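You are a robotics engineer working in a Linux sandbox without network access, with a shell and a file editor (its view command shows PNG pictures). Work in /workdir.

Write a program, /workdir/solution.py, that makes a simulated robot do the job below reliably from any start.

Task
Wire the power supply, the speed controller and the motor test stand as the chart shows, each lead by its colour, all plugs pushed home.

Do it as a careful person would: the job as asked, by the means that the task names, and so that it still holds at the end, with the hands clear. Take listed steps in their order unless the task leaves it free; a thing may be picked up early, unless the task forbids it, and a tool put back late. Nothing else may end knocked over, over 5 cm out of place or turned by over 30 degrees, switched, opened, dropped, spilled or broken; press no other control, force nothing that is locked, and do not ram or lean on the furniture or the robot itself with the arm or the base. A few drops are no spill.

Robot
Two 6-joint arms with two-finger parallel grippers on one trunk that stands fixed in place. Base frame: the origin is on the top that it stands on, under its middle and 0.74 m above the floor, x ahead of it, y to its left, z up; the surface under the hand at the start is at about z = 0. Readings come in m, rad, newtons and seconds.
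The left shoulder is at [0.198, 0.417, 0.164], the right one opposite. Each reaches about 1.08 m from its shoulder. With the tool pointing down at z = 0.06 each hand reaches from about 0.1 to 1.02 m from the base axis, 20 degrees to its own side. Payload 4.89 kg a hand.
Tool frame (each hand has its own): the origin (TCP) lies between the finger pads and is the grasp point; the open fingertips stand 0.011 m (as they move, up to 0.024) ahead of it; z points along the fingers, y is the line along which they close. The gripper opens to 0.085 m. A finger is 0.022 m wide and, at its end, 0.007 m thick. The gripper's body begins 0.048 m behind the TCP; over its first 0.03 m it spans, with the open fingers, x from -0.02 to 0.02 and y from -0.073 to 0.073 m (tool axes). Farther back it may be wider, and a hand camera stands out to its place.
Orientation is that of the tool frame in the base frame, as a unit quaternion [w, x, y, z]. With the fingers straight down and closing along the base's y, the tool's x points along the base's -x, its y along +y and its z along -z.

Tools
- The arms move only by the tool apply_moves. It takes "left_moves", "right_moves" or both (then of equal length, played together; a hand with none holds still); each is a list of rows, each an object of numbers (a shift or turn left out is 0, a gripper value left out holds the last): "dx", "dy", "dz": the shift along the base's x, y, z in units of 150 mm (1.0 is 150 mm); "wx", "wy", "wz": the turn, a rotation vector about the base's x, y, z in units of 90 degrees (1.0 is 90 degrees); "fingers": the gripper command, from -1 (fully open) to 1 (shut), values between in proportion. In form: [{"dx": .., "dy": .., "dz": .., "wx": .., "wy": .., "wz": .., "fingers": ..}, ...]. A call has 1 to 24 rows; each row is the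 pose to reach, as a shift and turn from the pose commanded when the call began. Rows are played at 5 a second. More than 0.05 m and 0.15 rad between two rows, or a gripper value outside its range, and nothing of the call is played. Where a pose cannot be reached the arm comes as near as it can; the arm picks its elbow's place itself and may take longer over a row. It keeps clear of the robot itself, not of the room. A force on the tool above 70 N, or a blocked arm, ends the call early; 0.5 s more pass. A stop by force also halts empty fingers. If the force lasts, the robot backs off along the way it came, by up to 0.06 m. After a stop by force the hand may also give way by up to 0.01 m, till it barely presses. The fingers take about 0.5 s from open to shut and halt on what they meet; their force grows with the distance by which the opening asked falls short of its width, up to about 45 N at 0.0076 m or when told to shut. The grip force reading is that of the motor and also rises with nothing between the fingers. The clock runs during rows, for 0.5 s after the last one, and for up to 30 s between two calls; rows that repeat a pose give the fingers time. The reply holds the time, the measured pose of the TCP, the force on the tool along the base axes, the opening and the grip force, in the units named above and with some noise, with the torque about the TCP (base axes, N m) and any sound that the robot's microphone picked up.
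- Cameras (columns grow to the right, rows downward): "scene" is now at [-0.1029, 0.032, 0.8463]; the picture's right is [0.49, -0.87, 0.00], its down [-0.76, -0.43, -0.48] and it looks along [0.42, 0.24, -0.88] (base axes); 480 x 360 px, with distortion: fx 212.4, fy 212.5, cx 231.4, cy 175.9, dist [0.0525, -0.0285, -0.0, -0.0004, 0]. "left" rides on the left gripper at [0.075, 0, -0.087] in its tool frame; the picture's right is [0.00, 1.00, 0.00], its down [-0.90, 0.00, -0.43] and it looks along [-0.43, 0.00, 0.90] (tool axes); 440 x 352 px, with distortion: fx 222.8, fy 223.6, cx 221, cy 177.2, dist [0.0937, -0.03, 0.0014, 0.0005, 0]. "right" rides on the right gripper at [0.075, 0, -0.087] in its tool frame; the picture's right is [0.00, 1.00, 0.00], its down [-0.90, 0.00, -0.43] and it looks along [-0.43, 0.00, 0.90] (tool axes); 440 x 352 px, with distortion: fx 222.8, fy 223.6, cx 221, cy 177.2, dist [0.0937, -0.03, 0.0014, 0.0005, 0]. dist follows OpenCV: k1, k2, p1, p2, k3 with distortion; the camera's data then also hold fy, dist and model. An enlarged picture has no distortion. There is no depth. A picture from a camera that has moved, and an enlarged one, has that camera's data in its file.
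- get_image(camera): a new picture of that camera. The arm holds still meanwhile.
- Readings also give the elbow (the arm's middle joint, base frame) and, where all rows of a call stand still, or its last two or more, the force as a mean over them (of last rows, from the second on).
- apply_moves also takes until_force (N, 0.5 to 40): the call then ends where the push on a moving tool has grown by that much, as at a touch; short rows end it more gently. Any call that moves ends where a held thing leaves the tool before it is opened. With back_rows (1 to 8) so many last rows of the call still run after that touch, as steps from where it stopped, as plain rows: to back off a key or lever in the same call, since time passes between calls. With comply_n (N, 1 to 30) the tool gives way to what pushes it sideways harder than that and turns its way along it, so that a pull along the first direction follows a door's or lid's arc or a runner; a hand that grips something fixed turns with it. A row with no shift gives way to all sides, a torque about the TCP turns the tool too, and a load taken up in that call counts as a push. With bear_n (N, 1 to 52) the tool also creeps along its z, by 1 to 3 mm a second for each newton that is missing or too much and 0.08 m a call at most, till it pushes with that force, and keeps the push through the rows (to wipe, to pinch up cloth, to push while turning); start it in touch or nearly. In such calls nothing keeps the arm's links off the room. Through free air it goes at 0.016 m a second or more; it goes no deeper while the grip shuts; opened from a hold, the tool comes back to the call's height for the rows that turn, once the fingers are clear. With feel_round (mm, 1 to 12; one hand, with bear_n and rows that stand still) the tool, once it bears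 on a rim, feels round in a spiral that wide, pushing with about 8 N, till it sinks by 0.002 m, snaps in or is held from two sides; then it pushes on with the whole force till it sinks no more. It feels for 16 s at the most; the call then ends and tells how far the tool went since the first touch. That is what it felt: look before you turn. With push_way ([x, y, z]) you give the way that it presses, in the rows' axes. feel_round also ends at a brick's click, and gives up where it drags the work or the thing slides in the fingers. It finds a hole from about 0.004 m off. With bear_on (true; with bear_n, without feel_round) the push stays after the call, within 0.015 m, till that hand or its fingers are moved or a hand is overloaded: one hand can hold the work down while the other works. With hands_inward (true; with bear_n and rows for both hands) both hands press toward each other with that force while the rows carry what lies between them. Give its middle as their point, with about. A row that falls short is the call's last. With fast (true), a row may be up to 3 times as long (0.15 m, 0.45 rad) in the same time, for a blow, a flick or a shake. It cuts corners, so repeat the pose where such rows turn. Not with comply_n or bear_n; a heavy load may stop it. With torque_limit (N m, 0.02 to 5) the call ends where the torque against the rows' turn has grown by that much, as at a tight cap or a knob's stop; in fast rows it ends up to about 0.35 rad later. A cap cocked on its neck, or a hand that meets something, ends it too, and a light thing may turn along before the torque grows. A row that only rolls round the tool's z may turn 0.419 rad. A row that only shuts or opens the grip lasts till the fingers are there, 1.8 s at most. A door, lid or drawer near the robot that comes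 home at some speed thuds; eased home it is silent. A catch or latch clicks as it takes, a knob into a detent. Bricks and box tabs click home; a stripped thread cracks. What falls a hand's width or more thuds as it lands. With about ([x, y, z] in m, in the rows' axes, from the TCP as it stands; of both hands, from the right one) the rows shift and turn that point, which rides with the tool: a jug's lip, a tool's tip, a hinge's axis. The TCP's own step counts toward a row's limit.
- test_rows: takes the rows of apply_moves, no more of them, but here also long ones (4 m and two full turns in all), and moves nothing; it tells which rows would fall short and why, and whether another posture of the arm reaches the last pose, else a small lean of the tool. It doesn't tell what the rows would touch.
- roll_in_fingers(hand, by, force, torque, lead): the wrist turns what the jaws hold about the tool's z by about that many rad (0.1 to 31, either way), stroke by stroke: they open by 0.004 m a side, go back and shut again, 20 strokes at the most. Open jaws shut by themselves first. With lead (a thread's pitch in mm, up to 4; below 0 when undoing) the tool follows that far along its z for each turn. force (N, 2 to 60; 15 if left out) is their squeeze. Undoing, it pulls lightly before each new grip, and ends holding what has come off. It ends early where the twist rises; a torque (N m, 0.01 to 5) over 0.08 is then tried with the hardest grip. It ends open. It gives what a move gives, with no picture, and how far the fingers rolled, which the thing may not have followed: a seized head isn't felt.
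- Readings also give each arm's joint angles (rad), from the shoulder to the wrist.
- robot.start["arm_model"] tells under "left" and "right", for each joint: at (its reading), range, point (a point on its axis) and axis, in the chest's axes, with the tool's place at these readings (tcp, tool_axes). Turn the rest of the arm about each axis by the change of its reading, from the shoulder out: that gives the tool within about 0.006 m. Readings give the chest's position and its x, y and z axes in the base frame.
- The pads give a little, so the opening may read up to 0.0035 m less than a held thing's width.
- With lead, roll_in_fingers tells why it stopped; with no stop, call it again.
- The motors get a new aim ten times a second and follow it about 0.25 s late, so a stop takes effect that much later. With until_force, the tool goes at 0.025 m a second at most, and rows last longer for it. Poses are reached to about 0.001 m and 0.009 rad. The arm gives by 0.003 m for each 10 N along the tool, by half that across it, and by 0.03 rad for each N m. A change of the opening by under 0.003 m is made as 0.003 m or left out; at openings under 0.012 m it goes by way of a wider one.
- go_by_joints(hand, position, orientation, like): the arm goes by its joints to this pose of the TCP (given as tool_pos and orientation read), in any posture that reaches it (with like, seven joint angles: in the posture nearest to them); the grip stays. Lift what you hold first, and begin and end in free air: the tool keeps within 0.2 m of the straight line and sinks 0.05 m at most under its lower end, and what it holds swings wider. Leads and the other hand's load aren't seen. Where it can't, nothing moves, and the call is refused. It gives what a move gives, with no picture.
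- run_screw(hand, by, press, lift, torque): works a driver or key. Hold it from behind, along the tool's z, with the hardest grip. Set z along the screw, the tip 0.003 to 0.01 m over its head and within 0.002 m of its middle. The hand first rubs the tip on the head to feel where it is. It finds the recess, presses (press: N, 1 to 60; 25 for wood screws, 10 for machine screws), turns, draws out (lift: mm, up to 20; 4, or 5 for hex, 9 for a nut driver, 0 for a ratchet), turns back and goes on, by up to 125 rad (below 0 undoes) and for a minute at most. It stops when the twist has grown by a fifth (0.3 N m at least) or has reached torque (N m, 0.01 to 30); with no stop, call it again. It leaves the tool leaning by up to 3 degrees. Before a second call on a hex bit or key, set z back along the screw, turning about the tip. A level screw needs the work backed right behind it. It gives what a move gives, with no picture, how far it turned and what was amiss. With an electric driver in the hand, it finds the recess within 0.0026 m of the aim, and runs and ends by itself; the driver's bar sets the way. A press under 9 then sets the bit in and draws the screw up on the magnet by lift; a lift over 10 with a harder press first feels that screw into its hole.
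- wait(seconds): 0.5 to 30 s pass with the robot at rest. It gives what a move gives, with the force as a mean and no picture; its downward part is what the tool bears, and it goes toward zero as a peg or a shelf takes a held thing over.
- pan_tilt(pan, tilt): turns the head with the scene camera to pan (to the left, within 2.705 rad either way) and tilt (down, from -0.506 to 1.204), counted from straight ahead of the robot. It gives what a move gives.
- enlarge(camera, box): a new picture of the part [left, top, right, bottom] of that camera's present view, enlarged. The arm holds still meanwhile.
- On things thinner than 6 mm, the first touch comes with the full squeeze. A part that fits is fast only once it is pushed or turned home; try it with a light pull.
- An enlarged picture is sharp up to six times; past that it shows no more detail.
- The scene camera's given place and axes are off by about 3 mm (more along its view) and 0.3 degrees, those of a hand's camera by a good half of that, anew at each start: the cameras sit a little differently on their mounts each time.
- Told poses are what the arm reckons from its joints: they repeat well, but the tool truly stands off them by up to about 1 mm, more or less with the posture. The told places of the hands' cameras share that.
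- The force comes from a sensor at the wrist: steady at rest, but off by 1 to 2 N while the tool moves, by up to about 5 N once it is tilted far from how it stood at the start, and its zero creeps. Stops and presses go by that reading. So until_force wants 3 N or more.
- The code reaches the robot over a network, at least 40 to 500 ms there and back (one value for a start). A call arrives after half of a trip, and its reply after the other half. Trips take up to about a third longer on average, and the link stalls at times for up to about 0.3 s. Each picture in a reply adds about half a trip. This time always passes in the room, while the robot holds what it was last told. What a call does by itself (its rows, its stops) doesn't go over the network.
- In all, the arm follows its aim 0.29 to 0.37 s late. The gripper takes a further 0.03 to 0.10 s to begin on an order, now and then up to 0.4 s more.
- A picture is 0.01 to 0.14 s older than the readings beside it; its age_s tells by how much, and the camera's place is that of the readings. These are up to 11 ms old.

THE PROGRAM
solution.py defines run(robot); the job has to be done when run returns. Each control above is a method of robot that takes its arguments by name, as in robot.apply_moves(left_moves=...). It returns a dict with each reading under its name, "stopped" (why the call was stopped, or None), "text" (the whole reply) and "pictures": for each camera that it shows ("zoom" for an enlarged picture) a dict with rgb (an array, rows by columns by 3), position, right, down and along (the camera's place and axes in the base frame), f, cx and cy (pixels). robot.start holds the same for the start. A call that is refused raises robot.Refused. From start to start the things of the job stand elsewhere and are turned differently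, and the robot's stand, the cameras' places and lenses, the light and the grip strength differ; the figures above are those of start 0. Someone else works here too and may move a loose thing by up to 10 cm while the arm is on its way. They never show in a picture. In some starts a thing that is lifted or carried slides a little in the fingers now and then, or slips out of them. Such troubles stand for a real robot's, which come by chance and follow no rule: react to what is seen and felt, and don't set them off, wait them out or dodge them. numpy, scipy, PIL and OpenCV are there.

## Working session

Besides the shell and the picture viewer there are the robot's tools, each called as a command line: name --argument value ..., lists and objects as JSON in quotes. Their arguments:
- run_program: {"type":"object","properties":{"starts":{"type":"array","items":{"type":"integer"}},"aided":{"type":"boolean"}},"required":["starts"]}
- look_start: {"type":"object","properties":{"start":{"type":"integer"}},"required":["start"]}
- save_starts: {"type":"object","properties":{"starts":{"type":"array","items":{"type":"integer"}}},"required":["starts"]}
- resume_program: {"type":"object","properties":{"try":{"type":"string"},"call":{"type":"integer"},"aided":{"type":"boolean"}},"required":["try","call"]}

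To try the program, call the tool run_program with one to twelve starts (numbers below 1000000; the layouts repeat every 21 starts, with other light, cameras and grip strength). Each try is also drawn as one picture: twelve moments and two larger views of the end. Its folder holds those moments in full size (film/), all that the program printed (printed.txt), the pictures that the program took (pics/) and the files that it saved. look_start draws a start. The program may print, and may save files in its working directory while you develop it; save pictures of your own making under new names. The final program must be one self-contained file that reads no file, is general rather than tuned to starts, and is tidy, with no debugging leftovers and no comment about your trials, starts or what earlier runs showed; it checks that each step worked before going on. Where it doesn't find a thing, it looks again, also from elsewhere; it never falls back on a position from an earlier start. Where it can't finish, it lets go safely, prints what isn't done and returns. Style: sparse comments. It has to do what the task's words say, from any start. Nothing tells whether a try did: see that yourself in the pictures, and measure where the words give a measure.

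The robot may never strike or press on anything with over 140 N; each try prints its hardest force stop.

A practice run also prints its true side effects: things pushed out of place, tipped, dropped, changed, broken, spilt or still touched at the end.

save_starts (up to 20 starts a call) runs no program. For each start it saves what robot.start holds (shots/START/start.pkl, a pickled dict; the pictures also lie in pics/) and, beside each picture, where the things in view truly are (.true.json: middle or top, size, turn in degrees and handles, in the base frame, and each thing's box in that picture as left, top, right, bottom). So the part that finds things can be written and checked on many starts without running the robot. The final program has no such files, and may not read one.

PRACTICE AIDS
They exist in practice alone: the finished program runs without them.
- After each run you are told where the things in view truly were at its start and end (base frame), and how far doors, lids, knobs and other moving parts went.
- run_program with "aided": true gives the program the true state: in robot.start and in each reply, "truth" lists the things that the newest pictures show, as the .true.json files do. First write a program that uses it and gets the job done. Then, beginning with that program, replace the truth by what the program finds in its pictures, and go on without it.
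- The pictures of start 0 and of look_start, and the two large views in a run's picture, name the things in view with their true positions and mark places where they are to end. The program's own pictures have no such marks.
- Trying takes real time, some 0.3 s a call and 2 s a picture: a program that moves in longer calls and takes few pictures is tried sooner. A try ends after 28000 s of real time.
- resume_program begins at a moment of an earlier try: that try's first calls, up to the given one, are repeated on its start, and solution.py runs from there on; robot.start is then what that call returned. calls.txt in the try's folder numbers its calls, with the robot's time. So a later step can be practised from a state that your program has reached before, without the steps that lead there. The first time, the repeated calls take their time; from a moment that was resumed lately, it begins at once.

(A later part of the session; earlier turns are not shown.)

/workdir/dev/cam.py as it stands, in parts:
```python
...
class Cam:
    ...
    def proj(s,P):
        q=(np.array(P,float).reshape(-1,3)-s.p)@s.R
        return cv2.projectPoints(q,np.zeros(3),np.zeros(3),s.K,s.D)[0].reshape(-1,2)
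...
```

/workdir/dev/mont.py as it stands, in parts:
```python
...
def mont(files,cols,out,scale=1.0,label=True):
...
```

View /workdir/dev/m1.png

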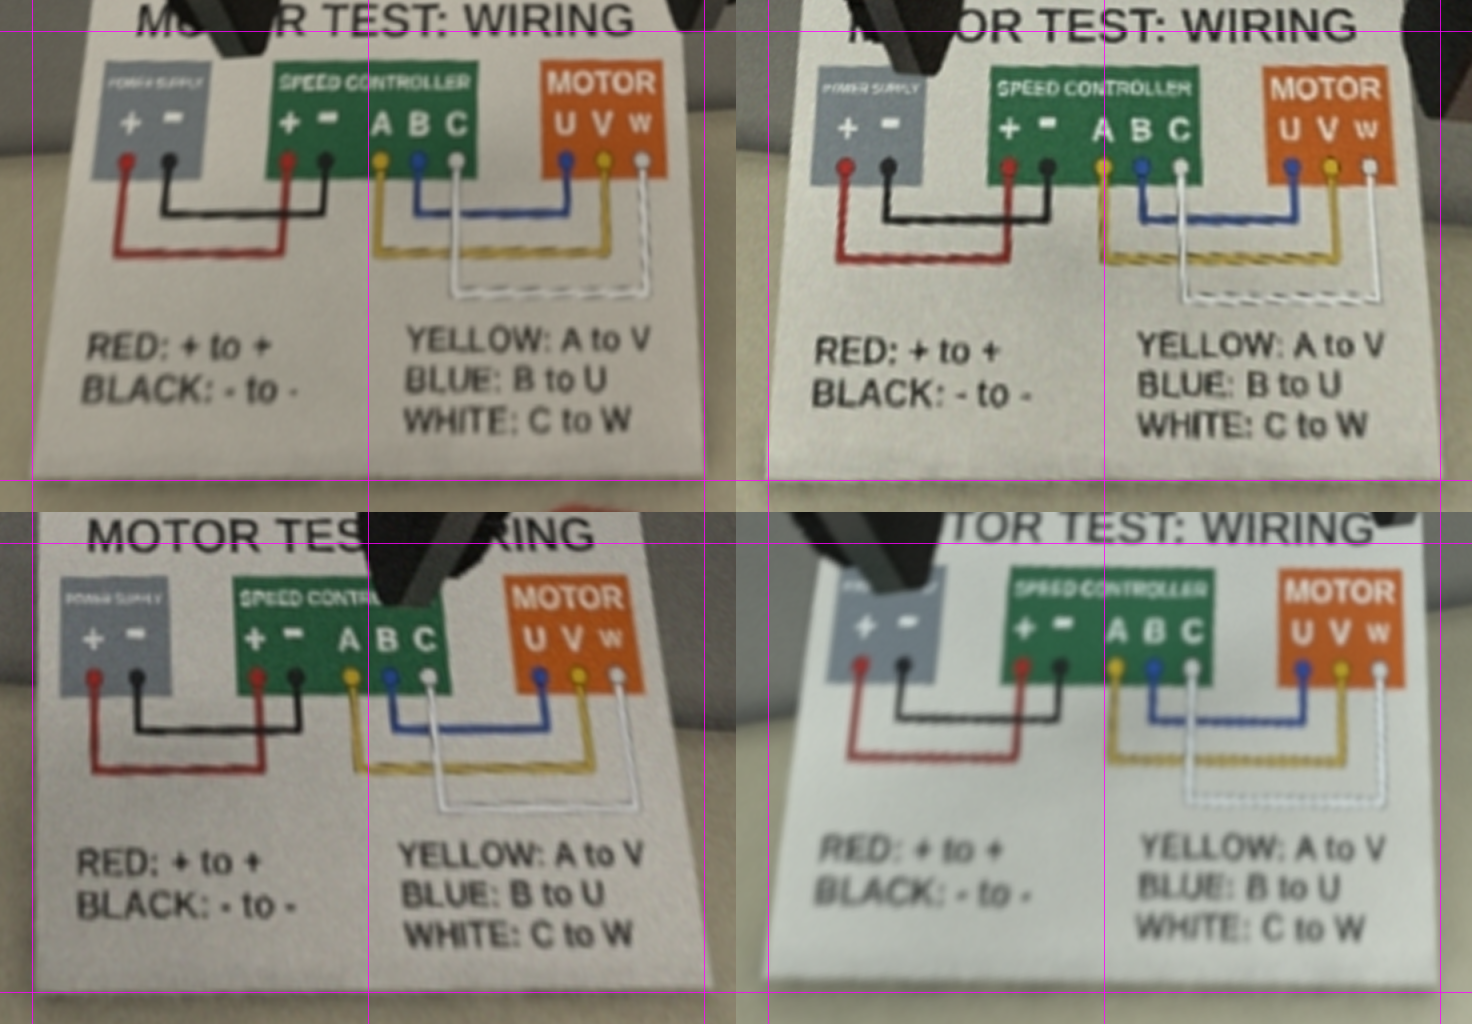

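```bash
cd /workdir; ls; ls dev runs; cat dev/base1.py; cat dev/cam.py
```

```text
dev
pics
runs
shots
solution.py
start0
dev:
base0.py
base1.py
cam.py
chart.py
col.py
geo.py
lay.py
m1.png
m2.png
mont.py

runs:
002_start1
004_start1
005_start1
006_start1
007_start1
008_start0
008_start10
008_start11
008_start12
008_start14
008_start19
008_start2
008_start3
008_start4
008_start5
008_start7
008_start8
import time, pickle
import numpy as np, cv2
from scipy.spatial.transform import Rotation as Rot
rad=np.radians
UP=np.array([0,0,1.])
def qR(q): return Rot.from_quat([q[1],q[2],q[3],q[0]]).as_matrix()
def att(psi,th):
    u=np.array([np.cos(psi),np.sin(psi),0]);x=np.cos(th)*u+np.sin(th)*UP;z=np.sin(th)*u-np.cos(th)*UP
    return np.column_stack([x,np.cross(z,x),z])
CAM=np.array([.075,0,-.087])
def fing(w): return float(np.clip(1-2*w/.085,-1,1))
def rows_of(p0,R0,poses,f=None):
    out=[]
    for p,R in poses:
        r=dict(zip(('dx','dy','dz','wx','wy','wz'),map(float,np.r_[(p-p0)/.15,Rot.from_matrix(R@R0.T).as_rotvec()/(np.pi/2)])))
        if f is not None:r['fingers']=f
        out.append(r)
    return out
class H:
    def __init__(s,robot):
        s.r=robot;s.last=robot.start;s.st={};s.cmd={}
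        for h in('left','right'): s.sync(h)
    def sync(s,h):
        p,R=s.pose(h);s.cmd[h]=(p,R)
        psi=np.arctan2(R[0,1],-R[1,1]);th=np.arctan2(R[2,0],-R[2,2])
        ref=s.st[h][3] if h in s.st else None
        if ref is None:
            j=s.last[h+'_joint angles'];ref=np.pi+(j[6]-j[0])*(1 if h=='left' else -1)
        psi=ref+(psi-ref+np.pi)%(2*np.pi)-np.pi
        s.st[h]=np.r_[p,psi,th]
    def pose(s,h): return np.array(s.last[h+'_tool_pos']),qR(s.last[h+'_orientation'])
    def go(s,h,p,psi=None,th=None,step=.04,f=None,hold=0,**kw):
        a=s.st[h];b=np.r_[p,a[3] if psi is None else psi,a[4] if th is None else th];d=b-a
        n=int(max(1,np.ceil(np.linalg.norm(d[:3])/step),np.ceil(np.linalg.norm(d[3:])/.13)))
        ts=list(np.arange(1,n+1)/n)+[1]*hold;t=time.time()
        while ts:
            part,ts=ts[:24],ts[24:]
            poses=[((a+d*k)[:3],att(*(a+d*k)[3:])) for k in part]
            s.last=s.r.apply_moves(**{h+'_moves':rows_of(*s.cmd[h],poses,f)},**kw);s.cmd[h]=poses[-1];s.st[h]=a+d*part[-1]
            extra=[l for l in s.last['text'].split('\n') if not l.startswith(('left_','right_','chest','clock','head','left joints','right joints'))]
            if extra:print('   TEXT',extra)
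            if s.last['stopped'] or np.linalg.norm(s.pose(h)[0]-s.cmd[h][0])>.015:
                print('   STOP',s.last['stopped']);s.sync(h);break
        q,Q=s.pose(h)
        print(h,'t=%.1f'%s.last['clock'],'real %.1f'%(time.time()-t),'at',q.round(4),'err',((q-b[:3])*1000).round(1),np.degrees(Rot.from_matrix(Q@att(*b[3:]).T).as_rotvec()).round(2),'F',s.last[h+'_wrist_force'],'w',s.last[h+'_gripper_width'],s.last[h+'_grasp_force'],'j',s.last[h+'_joint angles'][0],s.last[h+'_joint angles'][6])
        return s.last
    def rel(s,h,d,**kw): return s.go(h,s.st[h][:3]+d,**kw)
    def zoom(s,cam,P,k=6):
        pic=s.r.get_image(camera=cam)['pictures'][cam] if cam!='scene' or not hasattr(s,'sc') else s.sc
        if cam=='scene':s.sc=pic
        q=np.array([pic[a] for a in('right','down','along')])@(np.array(P)-pic['position'])
        u=pic['f']*q[0]/q[2]+pic['cx'];v=pic['f']*q[1]/q[2]+pic['cy'];hh,ww=pic['rgb'].shape[:2]
        u=np.clip(u,ww/k/2,ww-ww/k/2);v=np.clip(v,hh/k/2,hh-hh/k/2)
        return s.r.enlarge(camera=cam,box=[int(u-ww/k/2),int(v-hh/k/2),int(u+ww/k/2),int(v+hh/k/2)])
def truth(r,name):
    for t in r['truth'] if isinstance(r['truth'],list) else r['truth'].get('things',[]):
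        if t['name'].startswith(name): print('   ',{k:v for k,v in t.items() if k!='box'})
import json,cv2,numpy as np
class Cam:
    def __init__(s,f):
        f=f[:-4] if f.endswith('.png') else f
        d=json.load(open(f+'.json'));s.d=d;s.bgr=cv2.imread(f+'.png')
        s.p=np.array(d['position']);s.R=np.array([d['right'],d['down'],d['along']]).T
        s.K=np.array([[d['f'],0,d['cx']],[0,d.get('fy',d['f']),d['cy']],[0,0,1]]);s.D=np.array(d.get('dist',[0]*5),float)
    def ray(s,uv):
        n=cv2.undistortPoints(np.array(uv,float).reshape(-1,1,2),s.K,s.D).reshape(-1,2)
        r=np.c_[n,np.ones(len(n))]@s.R.T;return (r/np.linalg.norm(r,axis=1)[:,None]).squeeze()
    def proj(s,P):
        q=(np.array(P,float).reshape(-1,3)-s.p)@s.R
        return cv2.projectPoints(q,np.zeros(3),np.zeros(3),s.K,s.D)[0].reshape(-1,2)
    def plane(s,uv,z):
        r=s.ray(uv);return s.p+r*((z-s.p[2])/r[...,2])[...,None]
    def ortho(s,x0,x1,y0,y1,z,res):
        X,Y=np.meshgrid(np.arange(x1,x0,-res),np.arange(y1,y0,-res),indexing='ij')
        uv=s.proj(np.stack([X,Y,X*0+z],-1)).reshape(*X.shape,2).astype(np.float32)
        return cv2.remap(s.bgr,uv[...,0],uv[...,1],cv2.INTER_CUBIC)
def tri(*obs):
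    A=np.zeros((3,3));b=np.zeros(3)
    for c,uv in obs:
        r=c.ray(uv);M=np.eye(3)-np.outer(r,r);A+=M;b+=M@c.p
    P=np.linalg.solve(A,b);return P.round(4),[np.round(c.proj(P)[0]-uv,1).tolist() for c,uv in obs]
```

```bash
cd /workdir; cat dev/geo.py; cat dev/col.py; cat dev/chart.py; cat dev/mont.py; cat solution.py | tail -50
```

```text
from cam import *
import glob,re
from scipy.optimize import least_squares
OFF=np.array([.290,.240,.100,.056,-.012,-.056,-.100,-.230,-.274,-.318]);Z=np.array([.06,.06]+[.04]*8)
def ring(c,P,reach):
    res=.0003;h=reach+.011
    im=c.ortho(P[0]-h,P[0]+h,P[1]-h,P[1]+h,P[2],res).astype(np.float32)
    g=np.arange(-34,35)*res;r=np.hypot(*np.meshgrid(g,g));d=(r-.008)/.0005
    k=-d*np.exp(-d*d/2)/np.maximum(r,.001);k/=np.abs(k).sum()
    s=np.linalg.norm(cv2.filter2D(im,-1,k),axis=2)[34:-34,34:-34]
    i,j=np.unravel_index(s.argmax(),s.shape)
    if min(i,j)<1 or max(i,j)>len(s)-2:return None,0
    di=(s[i+1,j]-s[i-1,j])/(4*s[i,j]-2*s[i+1,j]-2*s[i-1,j]);dj=(s[i,j+1]-s[i,j-1])/(4*s[i,j]-2*s[i,j+1]-2*s[i,j-1])
    return np.array([P[0]+h-(i+di+34)*res,P[1]+h-(j+dj+34)*res,P[2]]),s[i,j]
np.set_printoptions(linewidth=200,precision=1,suppress=True)
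for D in sorted(glob.glob('../runs/008_*')):
    cs=[Cam(f) for f in sorted(glob.glob(D+'/pics/*.png'))[3:]]
    c=cs[0];im=c.ortho(.1,.4,-.4,.9,.04,.002).astype(np.float32)
    g=np.clip((im[...,1]-im[...,2])/15,-1,1)*0+((im[...,1]-im[...,2])>6);o=((im[...,2]-im[...,1])>35)*1.
    s=cv2.blur(np.float32(g),(123,34))+np.roll(cv2.blur(np.float32(o),(74,34)),-137,1)
    i,j=np.unravel_index(s.argmax(),s.shape);x0=.4-i*.002-.011;y0=.9-j*.002
    obs=[]
    for k in range(10):
        for c in cs:
            if not 800<c.K[0,0]:continue
            P=np.array([x0,y0+OFF[k],Z[k]]);uv=c.proj(P)[0]
            if not(25<uv[0]<415 and 25<uv[1]<327):continue
            Q,sc=ring(c,P,.012)
            if sc>3:obs.append((k,c,Q,sc))
    out=np.full((10,3),np.nan)
    for k in range(10):
        o=[(c,c.proj(Q)[0]) for kk,c,Q,sc in obs if kk==k]
        if len(o)>1 and np.ptp([c.p[1] for c,_ in o])>.1:out[k]=tri(*o)[0]
    M=np.array([np.mean([Q for kk,c,Q,sc in obs if kk==k],0) if any(kk==k for kk,*_ in obs) else [np.nan]*3 for k in range(10)])
    print(D[-7:],'%.3f'%y0,'x',M[:,0]*1000,'dy',(M[:,1]-y0-OFF-np.nanmean(M[:,1]-y0-OFF))*1000,'z',out[[0,1,2,3,4,7],2]*1000,'min %.0f'%min(o[3] for o in obs))
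from cam import *
import glob,pickle
from mont import mont
def truth(k):
    T={}
    for s in (k,k+21):
      for f in glob.glob(f'../shots/{s}/pics/*.true.json'):
        for t in json.load(open(f))['things']:T[(t['name'],tuple(t['centre']))]=t
    out=[]
    for t in T.values():
        if 'plug' not in t['name']:continue
        c=t['name'].split()[0];L=[l for l in T.values() if l['name']==c+' test lead']
        if not L:continue
        C=np.array(L[0]['corners']);p=np.array(t['centre']);e=C[np.linalg.norm(C-p,axis=1).argmin()]
        a=p-e;out.append((c,p,a/np.linalg.norm(a)))
    return out
if __name__=='__main__':
  tiles={c:[] for c in('red','black','yellow','blue','white')};F={}
  for D in sorted(glob.glob('../runs/008_*')):
    k=int(D.split('start')[1]);cs=[Cam(f) for f in sorted(glob.glob(D+'/pics/*.png'))[3:]];seen=set()
    for c in cs:
        if not 500<c.K[0,0]<600:continue
        tab=np.median(c.bgr.reshape(-1,3),0)
        for col,p,a in truth(k):
            uv=c.proj(p)[0]
            if not(40<uv[0]<400 and 40<uv[1]<312) or col in seen:continue
            seen.add(col);n=np.cross([0,0,1],a)
            A,B=np.meshgrid(np.arange(-.04,.04,.0005),np.arange(-.018,.018,.0005))
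            uv=c.proj(p+A[...,None]*a+B[...,None]*n).reshape(*A.shape,2).astype(np.float32)
            t=cv2.remap(c.bgr,uv[...,0],uv[...,1],1);tiles[col].append(t)
            N=(t+4.)/(tab+4)
            for nm,m in((col,(abs(A+.004)<.01)&(abs(B)<.003)),('pin',(abs(A-.018)<.004)&(abs(B)<.001)),('side',(abs(A-.02)<.006)&(abs(B)>.006))):
                v=np.log(np.median(N[m],0));F.setdefault(nm,[]).append([v.mean(),v[2]-v[1],v[1]-v[0]])
  for k,v in F.items():print(k,np.percentile(v,[0,50,100],axis=0).T.round(2).tolist())
  mont([t for c in tiles for t in (tiles[c]+[tiles[c][0]*0]*12)[:12]],12,'m1.png')
from cam import *
from mont import mont
ims=[]
for k,(x,y,yaw) in {4:(.55,.339,-95),10:(.595,.314,-82),8:(.603,.123,-85),5:(.572,.304,-103)}.items():
    import glob
    c=Cam(sorted(glob.glob(f'../runs/008_start{k}/pics/*.png'))[4])
    a=np.radians(yaw+90);ex=np.array([np.cos(a),np.sin(a),0]);ey=np.array([-np.sin(a),np.cos(a),0])
    for lean in (20,):
      up=ex*np.sin(np.radians(lean))+np.array([0,0,1])*np.cos(np.radians(lean));o=np.array([x,y,0])-ex*.0965
      U,V=np.meshgrid(np.arange(.23,-.23,-.0005),np.arange(.30,-.02,-.0005))
      uv=c.proj(o+U[...,None]*ey+V[...,None]*up).reshape(*U.shape,2).astype(np.float32)
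      im=cv2.remap(c.bgr,uv[...,0],uv[...,1],2)
      for u in(.21,0,-.21):cv2.line(im,(int((.23-u)/.0005),0),(int((.23-u)/.0005),640),(255,0,255))
      for v in(0,.28):cv2.line(im,(0,int((.3-v)/.0005)),(920,int((.3-v)/.0005)),(255,0,255))
      ims.append(im)
mont(ims,2,'m1.png',.8)
import sys,cv2,numpy as np
def mont(files,cols,out,scale=1.0,label=True):
    ims=[]
    for f in files:
        im=cv2.imread(f) if isinstance(f,str) else f
        if scale!=1: im=cv2.resize(im,None,fx=scale,fy=scale,interpolation=cv2.INTER_AREA if scale<1 else cv2.INTER_CUBIC)
        if label and isinstance(f,str): cv2.putText(im,f[-34:],(3,12),0,0.4,(0,255,255),1)
        ims.append(im)
    h=max(i.shape[0] for i in ims);w=max(i.shape[1] for i in ims)
    rows=-(-len(ims)//cols)
    M=np.zeros((rows*h,cols*w,3),np.uint8)
    for k,i in enumerate(ims): M[k//cols*h:k//cols*h+i.shape[0],k%cols*w:k%cols*w+i.shape[1]]=i
    cv2.imwrite(out,M)
if __name__=='__main__':
    mont(sys.argv[4:],int(sys.argv[2]),sys.argv[1],float(sys.argv[3]))
        a=s.st[h];b=np.r_[p,a[3] if psi is None else psi,a[4] if th is None else th];d=b-a
        n=int(max(1,np.ceil(np.linalg.norm(d[:3])/step),np.ceil(np.linalg.norm(d[3:])/.13)))
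        ts=list(np.arange(1,n+1)/n)+[1]*hold;t=time.time()
        while ts:
            part,ts=ts[:24],ts[24:]
            poses=[((a+d*k)[:3],att(*(a+d*k)[3:])) for k in part]
            s.last=s.r.apply_moves(**{h+'_moves':rows_of(*s.cmd[h],poses,f)},**kw);s.cmd[h]=poses[-1];s.st[h]=a+d*part[-1]
            extra=[l for l in s.last['text'].split('\n') if not l.startswith(('left_','right_','chest','clock','head','left joints','right joints'))]
            if extra:print('   TEXT',extra)
            if s.last['stopped'] or np.linalg.norm(s.pose(h)[0]-s.cmd[h][0])>.015:
                print('   STOP',s.last['stopped']);s.sync(h);break
        q,Q=s.pose(h)
        print(h,'t=%.1f'%s.last['clock'],'real %.1f'%(time.time()-t),'at',q.round(4),'err',((q-b[:3])*1000).round(1),np.degrees(Rot.from_matrix(Q@att(*b[3:]).T).as_rotvec()).round(2),'F',s.last[h+'_wrist_force'],'w',s.last[h+'_gripper_width'],s.last[h+'_grasp_force'],'j',s.last[h+'_joint angles'][0],s.last[h+'_joint angles'][6])
        return s.last
    def rel(s,h,d,**kw): return s.go(h,s.st[h][:3]+d,**kw)
    def zoom(s,cam,P,k=6):
        pic=s.r.get_image(camera=cam)['pictures'][cam] if cam!='scene' or not hasattr(s,'sc') else s.sc
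        if cam=='scene':s.sc=pic
        q=np.array([pic[a] for a in('right','down','along')])@(np.array(P)-pic['position'])
        u=pic['f']*q[0]/q[2]+pic['cx'];v=pic['f']*q[1]/q[2]+pic['cy'];hh,ww=pic['rgb'].shape[:2]
        u=np.clip(u,ww/k/2,ww-ww/k/2);v=np.clip(v,hh/k/2,hh-hh/k/2)
        return s.r.enlarge(camera=cam,box=[int(u-ww/k/2),int(v-hh/k/2),int(u+ww/k/2),int(v+hh/k/2)])
def truth(r,name):
    for t in r['truth'] if isinstance(r['truth'],list) else r['truth'].get('things',[]):
        if t['name'].startswith(name): print('   ',{k:v for k,v in t.items() if k!='box'})
def run(robot):
    h=H(robot);L='left'
    a=h.cmd['left'];b=h.cmd['right']
    ks=np.arange(1,5)/4
    robot.apply_moves(left_moves=[dict(dz=float((.42-a[0][2])/.15*k)) for k in ks],right_moves=[dict(dz=float((.42-b[0][2])/.15*k)) for k in ks])
    for s in('left','right'):
        h.st[s][2]=.42;h.cmd[s]=(h.st[s][:3].copy(),h.cmd[s][1])
    h.go('right',[.35,-.36,.62],step=.048)
    def cam(c,psi=180,th=25.6):
        h.go(L,np.array(c)-att(rad(psi),rad(th))@CAM,rad(psi),rad(th),step=.048,hold=1)
        return robot.get_image(camera=L)['pictures'][L]
    def z(pic,P,k):
        q=np.array([pic[a] for a in('right','down','along')])@(np.array(P)-pic['position'])
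        u=pic['f']*q[0]/q[2]+pic['cx'];v=pic['f']*q[1]/q[2]+pic['cy'];hh,ww=pic['rgb'].shape[:2]
        u=np.clip(u,ww/k/2,ww-ww/k/2);v=np.clip(v,hh/k/2,hh-hh/k/2)
        return robot.enlarge(camera=L,box=[int(u-ww/k/2),int(v-hh/k/2),int(u+ww/k/2),int(v+hh/k/2)])
    pic=cam([.36,.3,.52],th=20)
    im=pic['rgb'].astype(float);m=(im[...,1]>1.35*im[...,0])&(im[...,1]>1.15*im[...,2])&(im[...,1]>25);m[190:]=0
    v,u=np.nonzero(m);ray=pic['along']+pic['right']*(np.median(u)-pic['cx'])/pic['f']+pic['down']*(np.median(v)-pic['cy'])/pic['f']
    c=pic['position']+ray*(.04-pic['position'][2])/ray[2];print('ctrl',c);y=c[1]
    pic=cam([.25,.27,.47],th=-20);z(pic,[.53,.27,.12],1.6)
    for dy,psi,socks in((.27,205,(.265,.06)),(-.0,180,(.265,.06,-.06,-.27)),(-.3,155,(-.06,-.27))):
        pic=cam([.40,y+dy,.44],psi,20)
        for s in socks:z(pic,[.225,y+s,.04],4)
        for s in(-.14,.14):z(pic,[.36,y+dy+s,0],2.4)
```

```bash
cd /workdir; cat dev/lay.py; python3 dev/mont.py dev/m1.png 4 1.0 $(for k in 0 2 3 4 5 7 8 10 11 12 14 19; do ls runs/008_start$k/pics/*.png | sed -n 4p; done); ls runs/008_start0/pics; cat shots/0/pics/*scene.true.json | head -c 3000
```

```text
import json,glob,cv2,numpy as np,pickle
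from mont import mont
COL=dict(red=(0,0,255),black=(0,0,0),yellow=(0,200,230),blue=(255,80,0),white=(255,255,255))
ims=[]
names=set()
for i in range(21):
    T={}
    for f in glob.glob(f'../shots/{i}/pics/*.true.json'):
        for t in json.load(open(f))['things']:
            T[(t['name'],tuple(t['centre']))]=t; names.add(t['name'])
    im=np.full((300,600,3),150,np.uint8)
    P=lambda p:(int((0.95-p[1])*450),int((0.65-p[0])*450))
    cv2.circle(im,P([0.06,0.42]),int(.075*450),(90,90,90),-1)
    s=''
    for t in T.values():
        c=t['name'].split()[0]
        if 'plug' in t['name']:
            cv2.circle(im,P(t['centre']),5,COL[c],-1); s+=f" {c[:3]}({t['centre'][0]:.2f},{t['centre'][1]:.2f},{t['centre'][2]*1000:.0f},{t['tilt']})"
        elif 'lead' in t['name']:
            cv2.polylines(im,[np.array([P(p) for p in t['corners']])],True,COL[c])
    cv2.putText(im,str(i),(5,20),0,.7,(0,0,0),2)
    print(i,s)
    ims.append(im)
mont(ims,3,'m1.png')
print(names)
000_left.json
000_left.png
000_right.json
000_right.png
000_scene.json
000_scene.png
005_left.json
005_left.png
007_left.json
007_left.png
008_zoom.json
008_zoom.png
011_left.json
011_left.png
012_zoom.json
012_zoom.png
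013_zoom.json
013_zoom.png
014_zoom.json
014_zoom.png
015_zoom.json
015_zoom.png
017_left.json
017_left.png
018_zoom.json
018_zoom.png
019_zoom.json
019_zoom.png
020_zoom.json
020_zoom.png
022_zoom.json
022_zoom.png
023_zoom.json
023_zoom.png
024_zoom.json
024_zoom.png
026_left.json
026_left.png
027_zoom.json
027_zoom.png
028_zoom.json
028_zoom.png
029_zoom.json
029_zoom.png
030_zoom.json
030_zoom.png
{"time_s": 0.0, "things": [{"name": "red test lead", "centre": [0.369, 0.22, 0.005], "corners": [[0.274, 0.292, 0.011], [0.392, 0.085, 0.006], [0.396, 0.093, 0.005], [0.356, 0.294, 0.007]], "top_z": 0.011, "box": [222, 161, 274, 177]}, {"name": "red banana plug", "centre": [0.25, 0.292, 0.009], "size": [0.012, 0.012, 0.052], "yaw": 25.0, "tilt": 86, "foot_top_z": [0.002, 0.017], "box": [216, 176, 223, 185]}, {"name": "red banana plug", "centre": [0.386, 0.062, 0.006], "size": [0.012, 0.012, 0.052], "yaw": -14.0, "tilt": 90, "foot_top_z": [-0.001, 0.013], "box": [274, 176, 284, 184]}, {"name": "black test lead", "centre": [0.33, 0.615, 0.003], "corners": [[0.327, 0.465, 0.006], [0.327, 0.465, 0.006], [0.334, 0.765, 0.006], [0.334, 0.765, 0.006]], "top_z": 0.006}, {"name": "black banana plug", "centre": [0.334, 0.789, 0.006], "size": [0.012, 0.012, 0.052], "yaw": 0.0, "tilt": 90, "foot_top_z": [0.0, 0.012]}, {"name": "yellow test lead", "centre": [0.299, 0.137, 0.003], "corners": [[0.299, -0.013, 0.006], [0.299, -0.013, 0.006], [0.299, 0.287, 0.006], [0.299, 0.287, 0.006]], "top_z": 0.006, "box": [225, 173, 287, 204]}, {"name": "yellow banana plug", "centre": [0.299, 0.311, 0.006], "size": [0.012, 0.012, 0.052], "yaw": 1.0, "tilt": 90, "foot_top_z": [0.0, 0.012]}, {"name": "yellow banana plug", "centre": [0.299, -0.037, 0.006], "size": [0.012, 0.012, 0.052], "yaw": 179.0, "tilt":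 90, "foot_top_z": [0.0, 0.012], "box": [287, 204, 299, 210]}, {"name": "blue test lead", "centre": [0.375, 0.374, 0.003], "corners": [[0.375, 0.524, 0.006], [0.395, 0.23, 0.006], [0.395, 0.23, 0.006], [0.375, 0.524, 0.006]], "top_z": 0.006, "box": [199, 144, 246, 163]}, {"name": "blue banana plug", "centre": [0.375, 0.548, 0.006], "size": [0.012, 0.012, 0.052], "yaw": -1.0, "tilt": 90, "foot_top_z": [-0.001, 0.013]}, {"name": "blue banana plug", "centre": [0.405, 0.208, 0.006], "size": [0.012, 0.012, 0.052], "yaw": -153.0, "tilt": 90, "foot_top_z": [-0.001, 0.013]}, {"name": "white test lead", "centre": [0.401, 0.516, 0.003], "corners": [[0.389, 0.665, 0.006], [0.413, 0.366, 0.006], [0.413, 0.366, 0.006], [0.389, 0.665, 0.006]], "top_z": 0.006, "box": [185, 133, 223, 148]}, {"name": "white banana plug", "centre": [0.387, 0.689, 0.006], "size": [0.012, 0.012, 0.052], "yaw": 7.0, "tilt": 90, "foot_top_z": [0.0, 0.012]}, {"name": "white banana plug", "centre": [0.415, 0.342, 0.006], "size": [0.012, 0.012, 0.052], "yaw": 153.0, "tilt": 90, "foot_top_z": [0.0, 0.012]}, {"name": "retract box", "centre": [0.255, 1.005, 0.016], "size": [0.08, 0.048, 0.032], "yaw": -90.0, "tilt": 0, "foot_top_z": [0.0, 0.032], "box": [89, 111, 110, 127]}, {"name": "receiver box", "centre": [0.205, 1.12, 0.012], "size": [0.066, 0.044, 0.024], "yaw": -90.0, "tilt": 0, "foot_top_z": [0.0, 0.024], "box": [66, 111, 85, 125]}]}
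```

View /workdir/dev/m1.png

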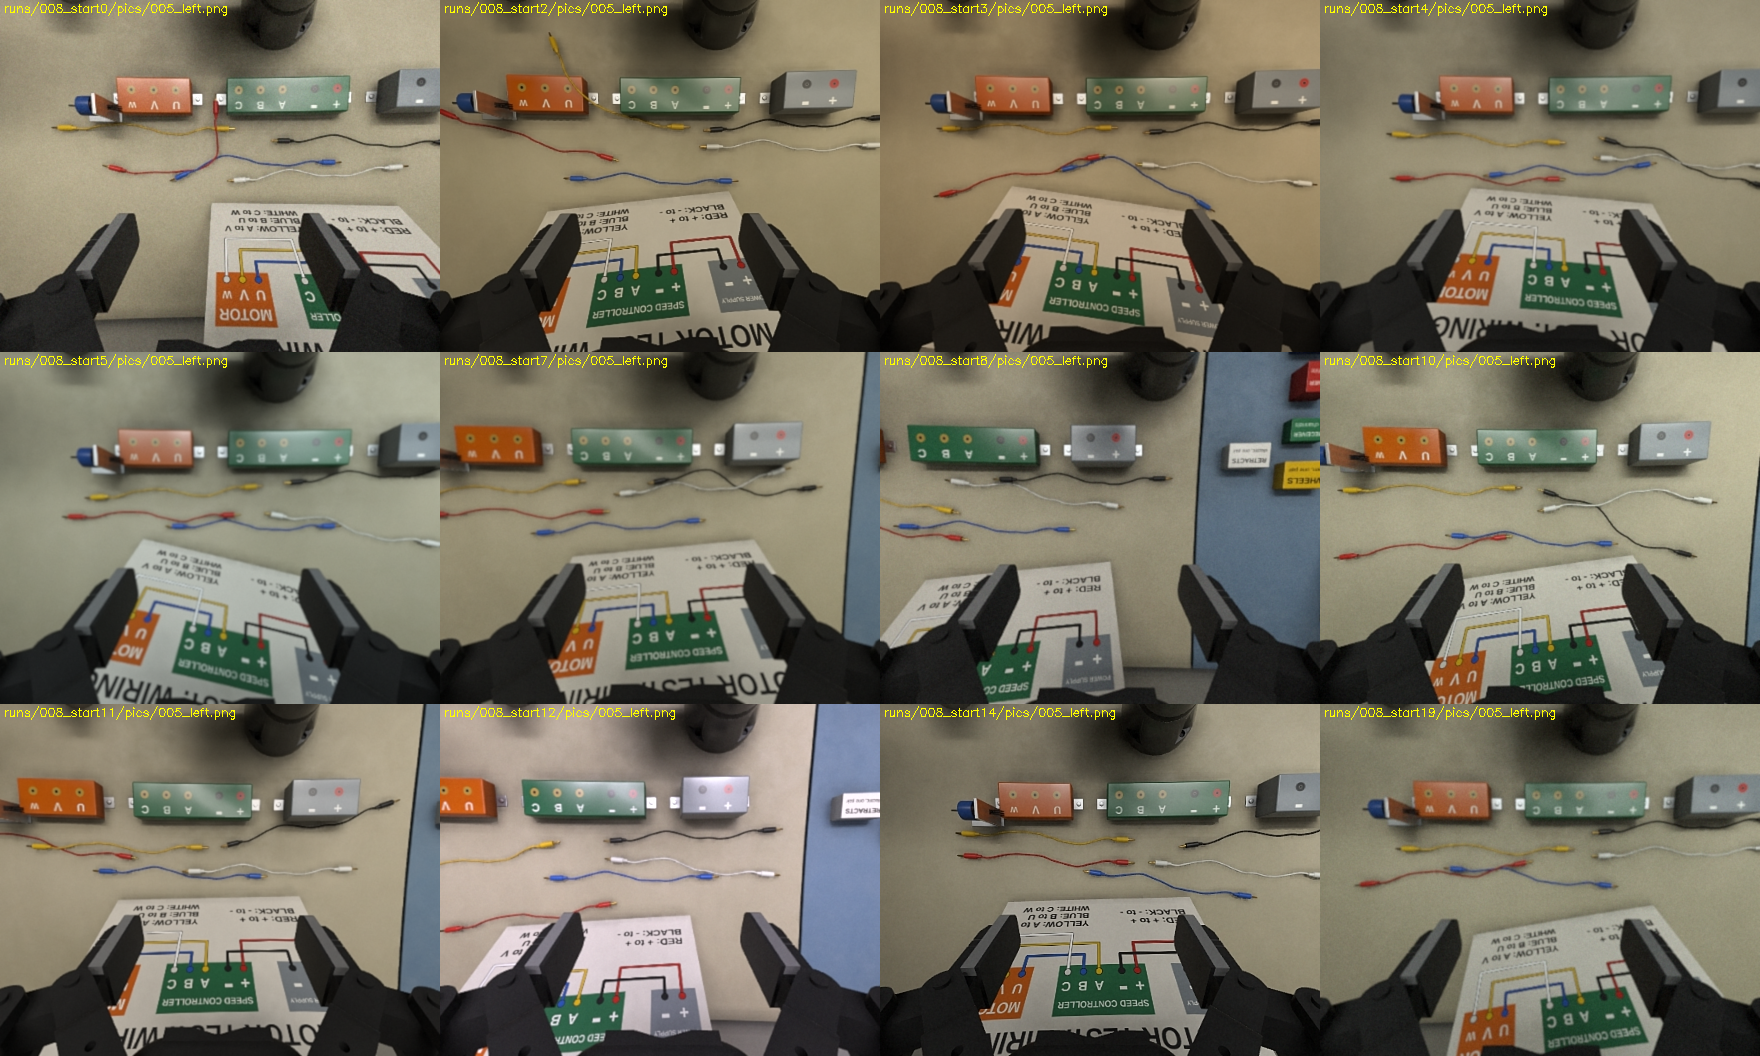

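```bash
cd /workdir; python3 -c "
import pickle,numpy as np
d=pickle.load(open('shots/0/start.pkl','rb'))
m=d['arm_model']['left']
for k,v in m.items():
    if isinstance(v,list) and isinstance(v[0],dict):
        for j in v:print(j)
    else:print(k,v)
print(d.keys())
"; python3 - <<'E'
import sys;sys.path.insert(0,'/workdir/dev')
import os;os.chdir('/workdir/dev')
import json,glob
for k in range(21):
    T={}
    for s in (k,k+21):
      for f in glob.glob(f'../shots/{s}/pics/*.true.json'):
        for t in json.load(open(f))['things']:T[t['name']]=t
    print(k,[(n[:8],t['centre'][:2],t.get('yaw')) for n,t in T.items() if 'chart' in n or 'card' in n])
E
```

```text
at [-1.54584, 0.0466, 0.0, 1.65562, 1.70222, 1.57062, -1.54566]
range [[-2.96706, 2.96706], [-1.65806, 1.95477], [0.0, 0.0], [0.03491, 2.86234], [-1.15192, 4.76475], [-2.96706, 2.96706], [-3.05433, 3.05433]]
point [[0.06, 0.42, 0.0], [0.198, 0.4166, 0.0], [0.198, 0.4166, 0.0], [0.0675, 0.4396, 0.4246], [0.0772, 0.8281, 0.3732], [0.2042, 0.8249, 0.3732], [0.2067, 0.9249, 0.2733]]
axis [[0.0, 0.0, -1.0], [-0.9997, 0.025, 0.0], [0.0, 0.0, 0.0], [-0.9997, 0.025, 0.0], [0.9997, -0.025, 0.0], [0.025, 0.9997, 0.0001], [-0.0001, -0.0001, 1.0]]
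slides [False, False, False, False, False, False, False]
tcp [0.2067, 0.9249, 0.1312]
tool_axes [[-1.0, -0.0001, -0.0001], [-0.0001, 1.0, 0.0001], [0.0001, 0.0001, -1.0]]
dict_keys(['stopped', 'text', 'clock', 'left_tool_pos', 'left_orientation', 'left_wrist_force', 'left_wrist_torque', 'left_gripper_width', 'left_grasp_force', 'left_joint angles', 'left_elbow', 'right_tool_pos', 'right_orientation', 'right_wrist_force', 'right_wrist_torque', 'right_gripper_width', 'right_grasp_force', 'right_joint angles', 'right_elbow', 'chest position', 'chest axes', 'head pan, tilt', 'pictures', 'arm_model'])
0 []
1 [('wiring c', [0.596, 0.27], -89.0)]
2 []
3 [('wiring c', [0.556, 0.287], -98.0)]
4 [('wiring c', [0.55, 0.339], -95.0)]
5 []
6 [('wiring c', [0.579, 0.31], -77.0)]
7 [('wiring c', [0.551, 0.311], -85.0)]
8 [('wiring c', [0.603, 0.123], -85.0)]
9 []
10 [('wiring c', [0.595, 0.314], -82.0)]
11 [('wiring c', [0.543, 0.276], -88.0)]
12 [('wiring c', [0.598, 0.161], -87.0)]
13 [('wiring c', [0.551, 0.244], -92.0)]
14 [('wiring c', [0.547, 0.298], -89.0)]
15 [('wiring c', [0.548, 0.291], -85.0)]
16 [('wiring c', [0.58, 0.197], -82.0)]
17 [('wiring c', [0.57, 0.288], -79.0)]
18 [('wiring c', [0.578, 0.28], -85.0)]
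19 []
20 []
```

```bash
cd /workdir; python3 dev/mont.py dev/m1.png 4 1.0 $(for k in 0 5 8 12; do ls runs/008_start$k/pics/007_left.png; done; for k in 0 5 8 12; do ls runs/008_start$k/pics/008_zoom.png; done)
```

```text
(no output)
```

View /workdir/dev/m1.png

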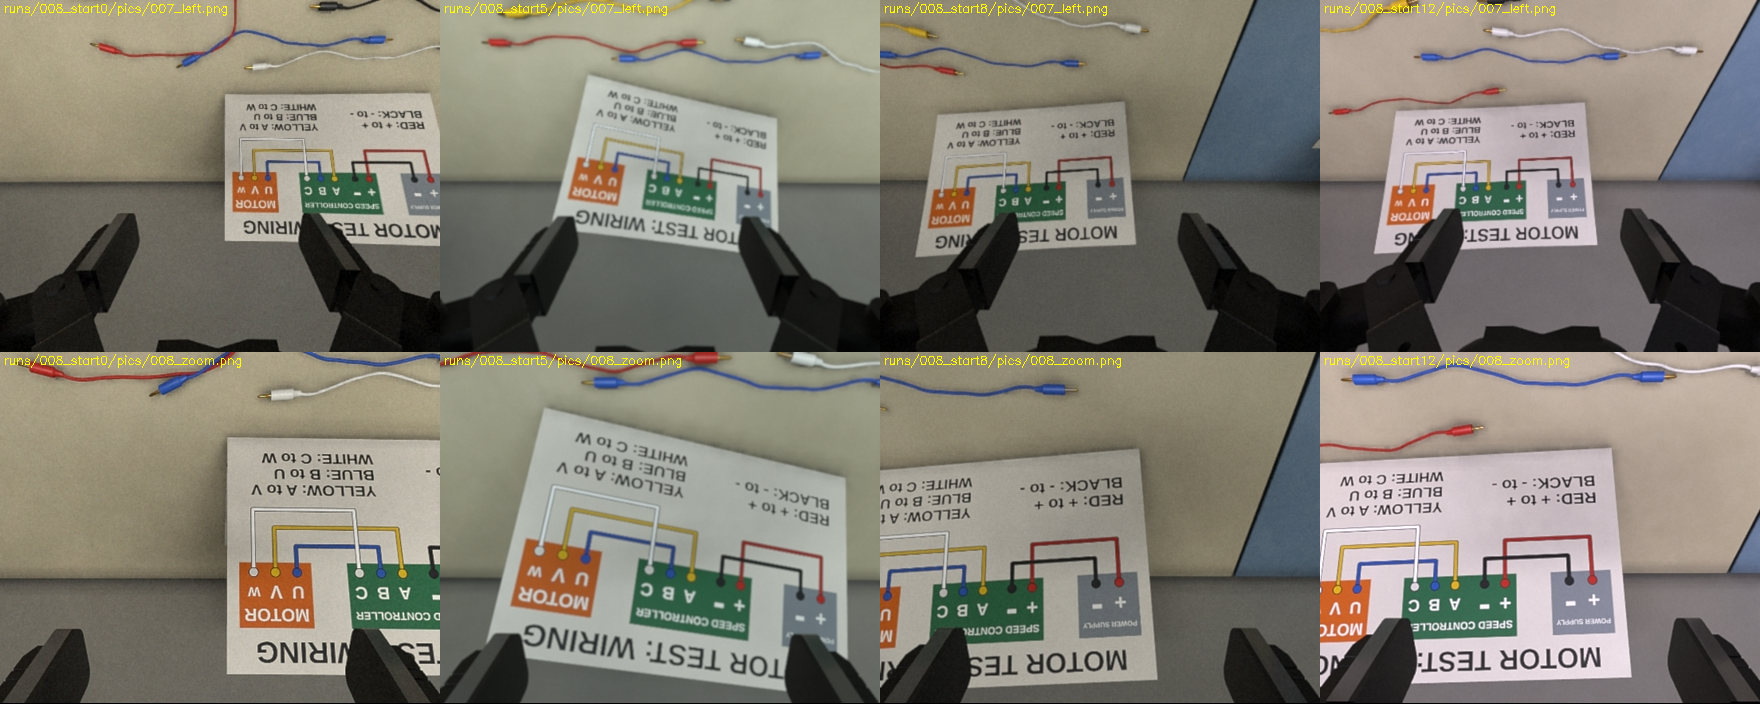

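```bash
cd /workdir/dev; cat > chart.py <<'E'
from cam import *
from mont import mont
from scipy.optimize import least_squares
import glob
obs={12:[(76,111),(264,103),(277,246),(55,253)],8:[(58,115),(244,101),(256,244),(36,256)]}
def P(x,y,a,lean,U,V):
    ex=np.array([np.cos(a),np.sin(a),0]);ey=np.array([-np.sin(a),np.cos(a),0])
    up=ex*np.sin(lean)+np.array([0,0,1])*np.cos(lean)
    return np.array([x,y,0])+np.array(U)[...,None]*ey+np.array(V)[...,None]*up
for k,uv in obs.items():
    c=Cam(f'../runs/008_start{k}/pics/007_left.png')
    r=least_squares(lambda p:(c.proj(P(*p[:4],[-.21,.21,.21,-.21],[0,0,p[4],p[4]]))-uv).ravel(),[.5,.15,0,.5,.3])
    print(k,r.x.round(4),np.degrees(r.x[2:4]),r.fun.round(1))
ims=[]
for k,(x,y,yaw) in {4:(.55,.339,-95),10:(.595,.314,-82),8:(.603,.123,-85),5:(.572,.304,-103)}.items():
    c=Cam(f'../runs/008_start{k}/pics/008_zoom.png');a=np.radians(yaw+90)
    U,V=np.meshgrid(np.arange(.23,-.23,-.0005),np.arange(.32,-.02,-.0005))
    uv=c.proj(P(x-.0965*np.cos(a),y-.0965*np.sin(a),a,np.radians(30),U,V)).reshape(*U.shape,2).astype(np.float32)
    im=cv2.remap(c.bgr,uv[...,0],uv[...,1],2)
    for u in np.arange(-.2,.21,.05):cv2.line(im,(int((.23-u)/.0005),0),(int((.23-u)/.0005),680),(255,0,255))
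    for v in np.arange(0,.31,.05):cv2.line(im,(0,int((.32-v)/.0005)),(920,int((.32-v)/.0005)),(255,0,255))
    ims.append(im)
mont(ims,2,'m1.png',1)
E
python3 chart.py
```

```text
12 [0.5018 0.1562 0.0529 0.5235 0.3038] [ 3.03077102 29.99609457] [ 1.2 -0.5 -0.  -0.2 -0.8 -0.6 -0.2  0.7]
8 [0.5081 0.1118 0.0947 0.5132 0.304 ] [ 5.42695583 29.40301311] [ 1.4 -0.6 -0.3 -0.3 -0.9 -0.2 -0.   0.3]
```

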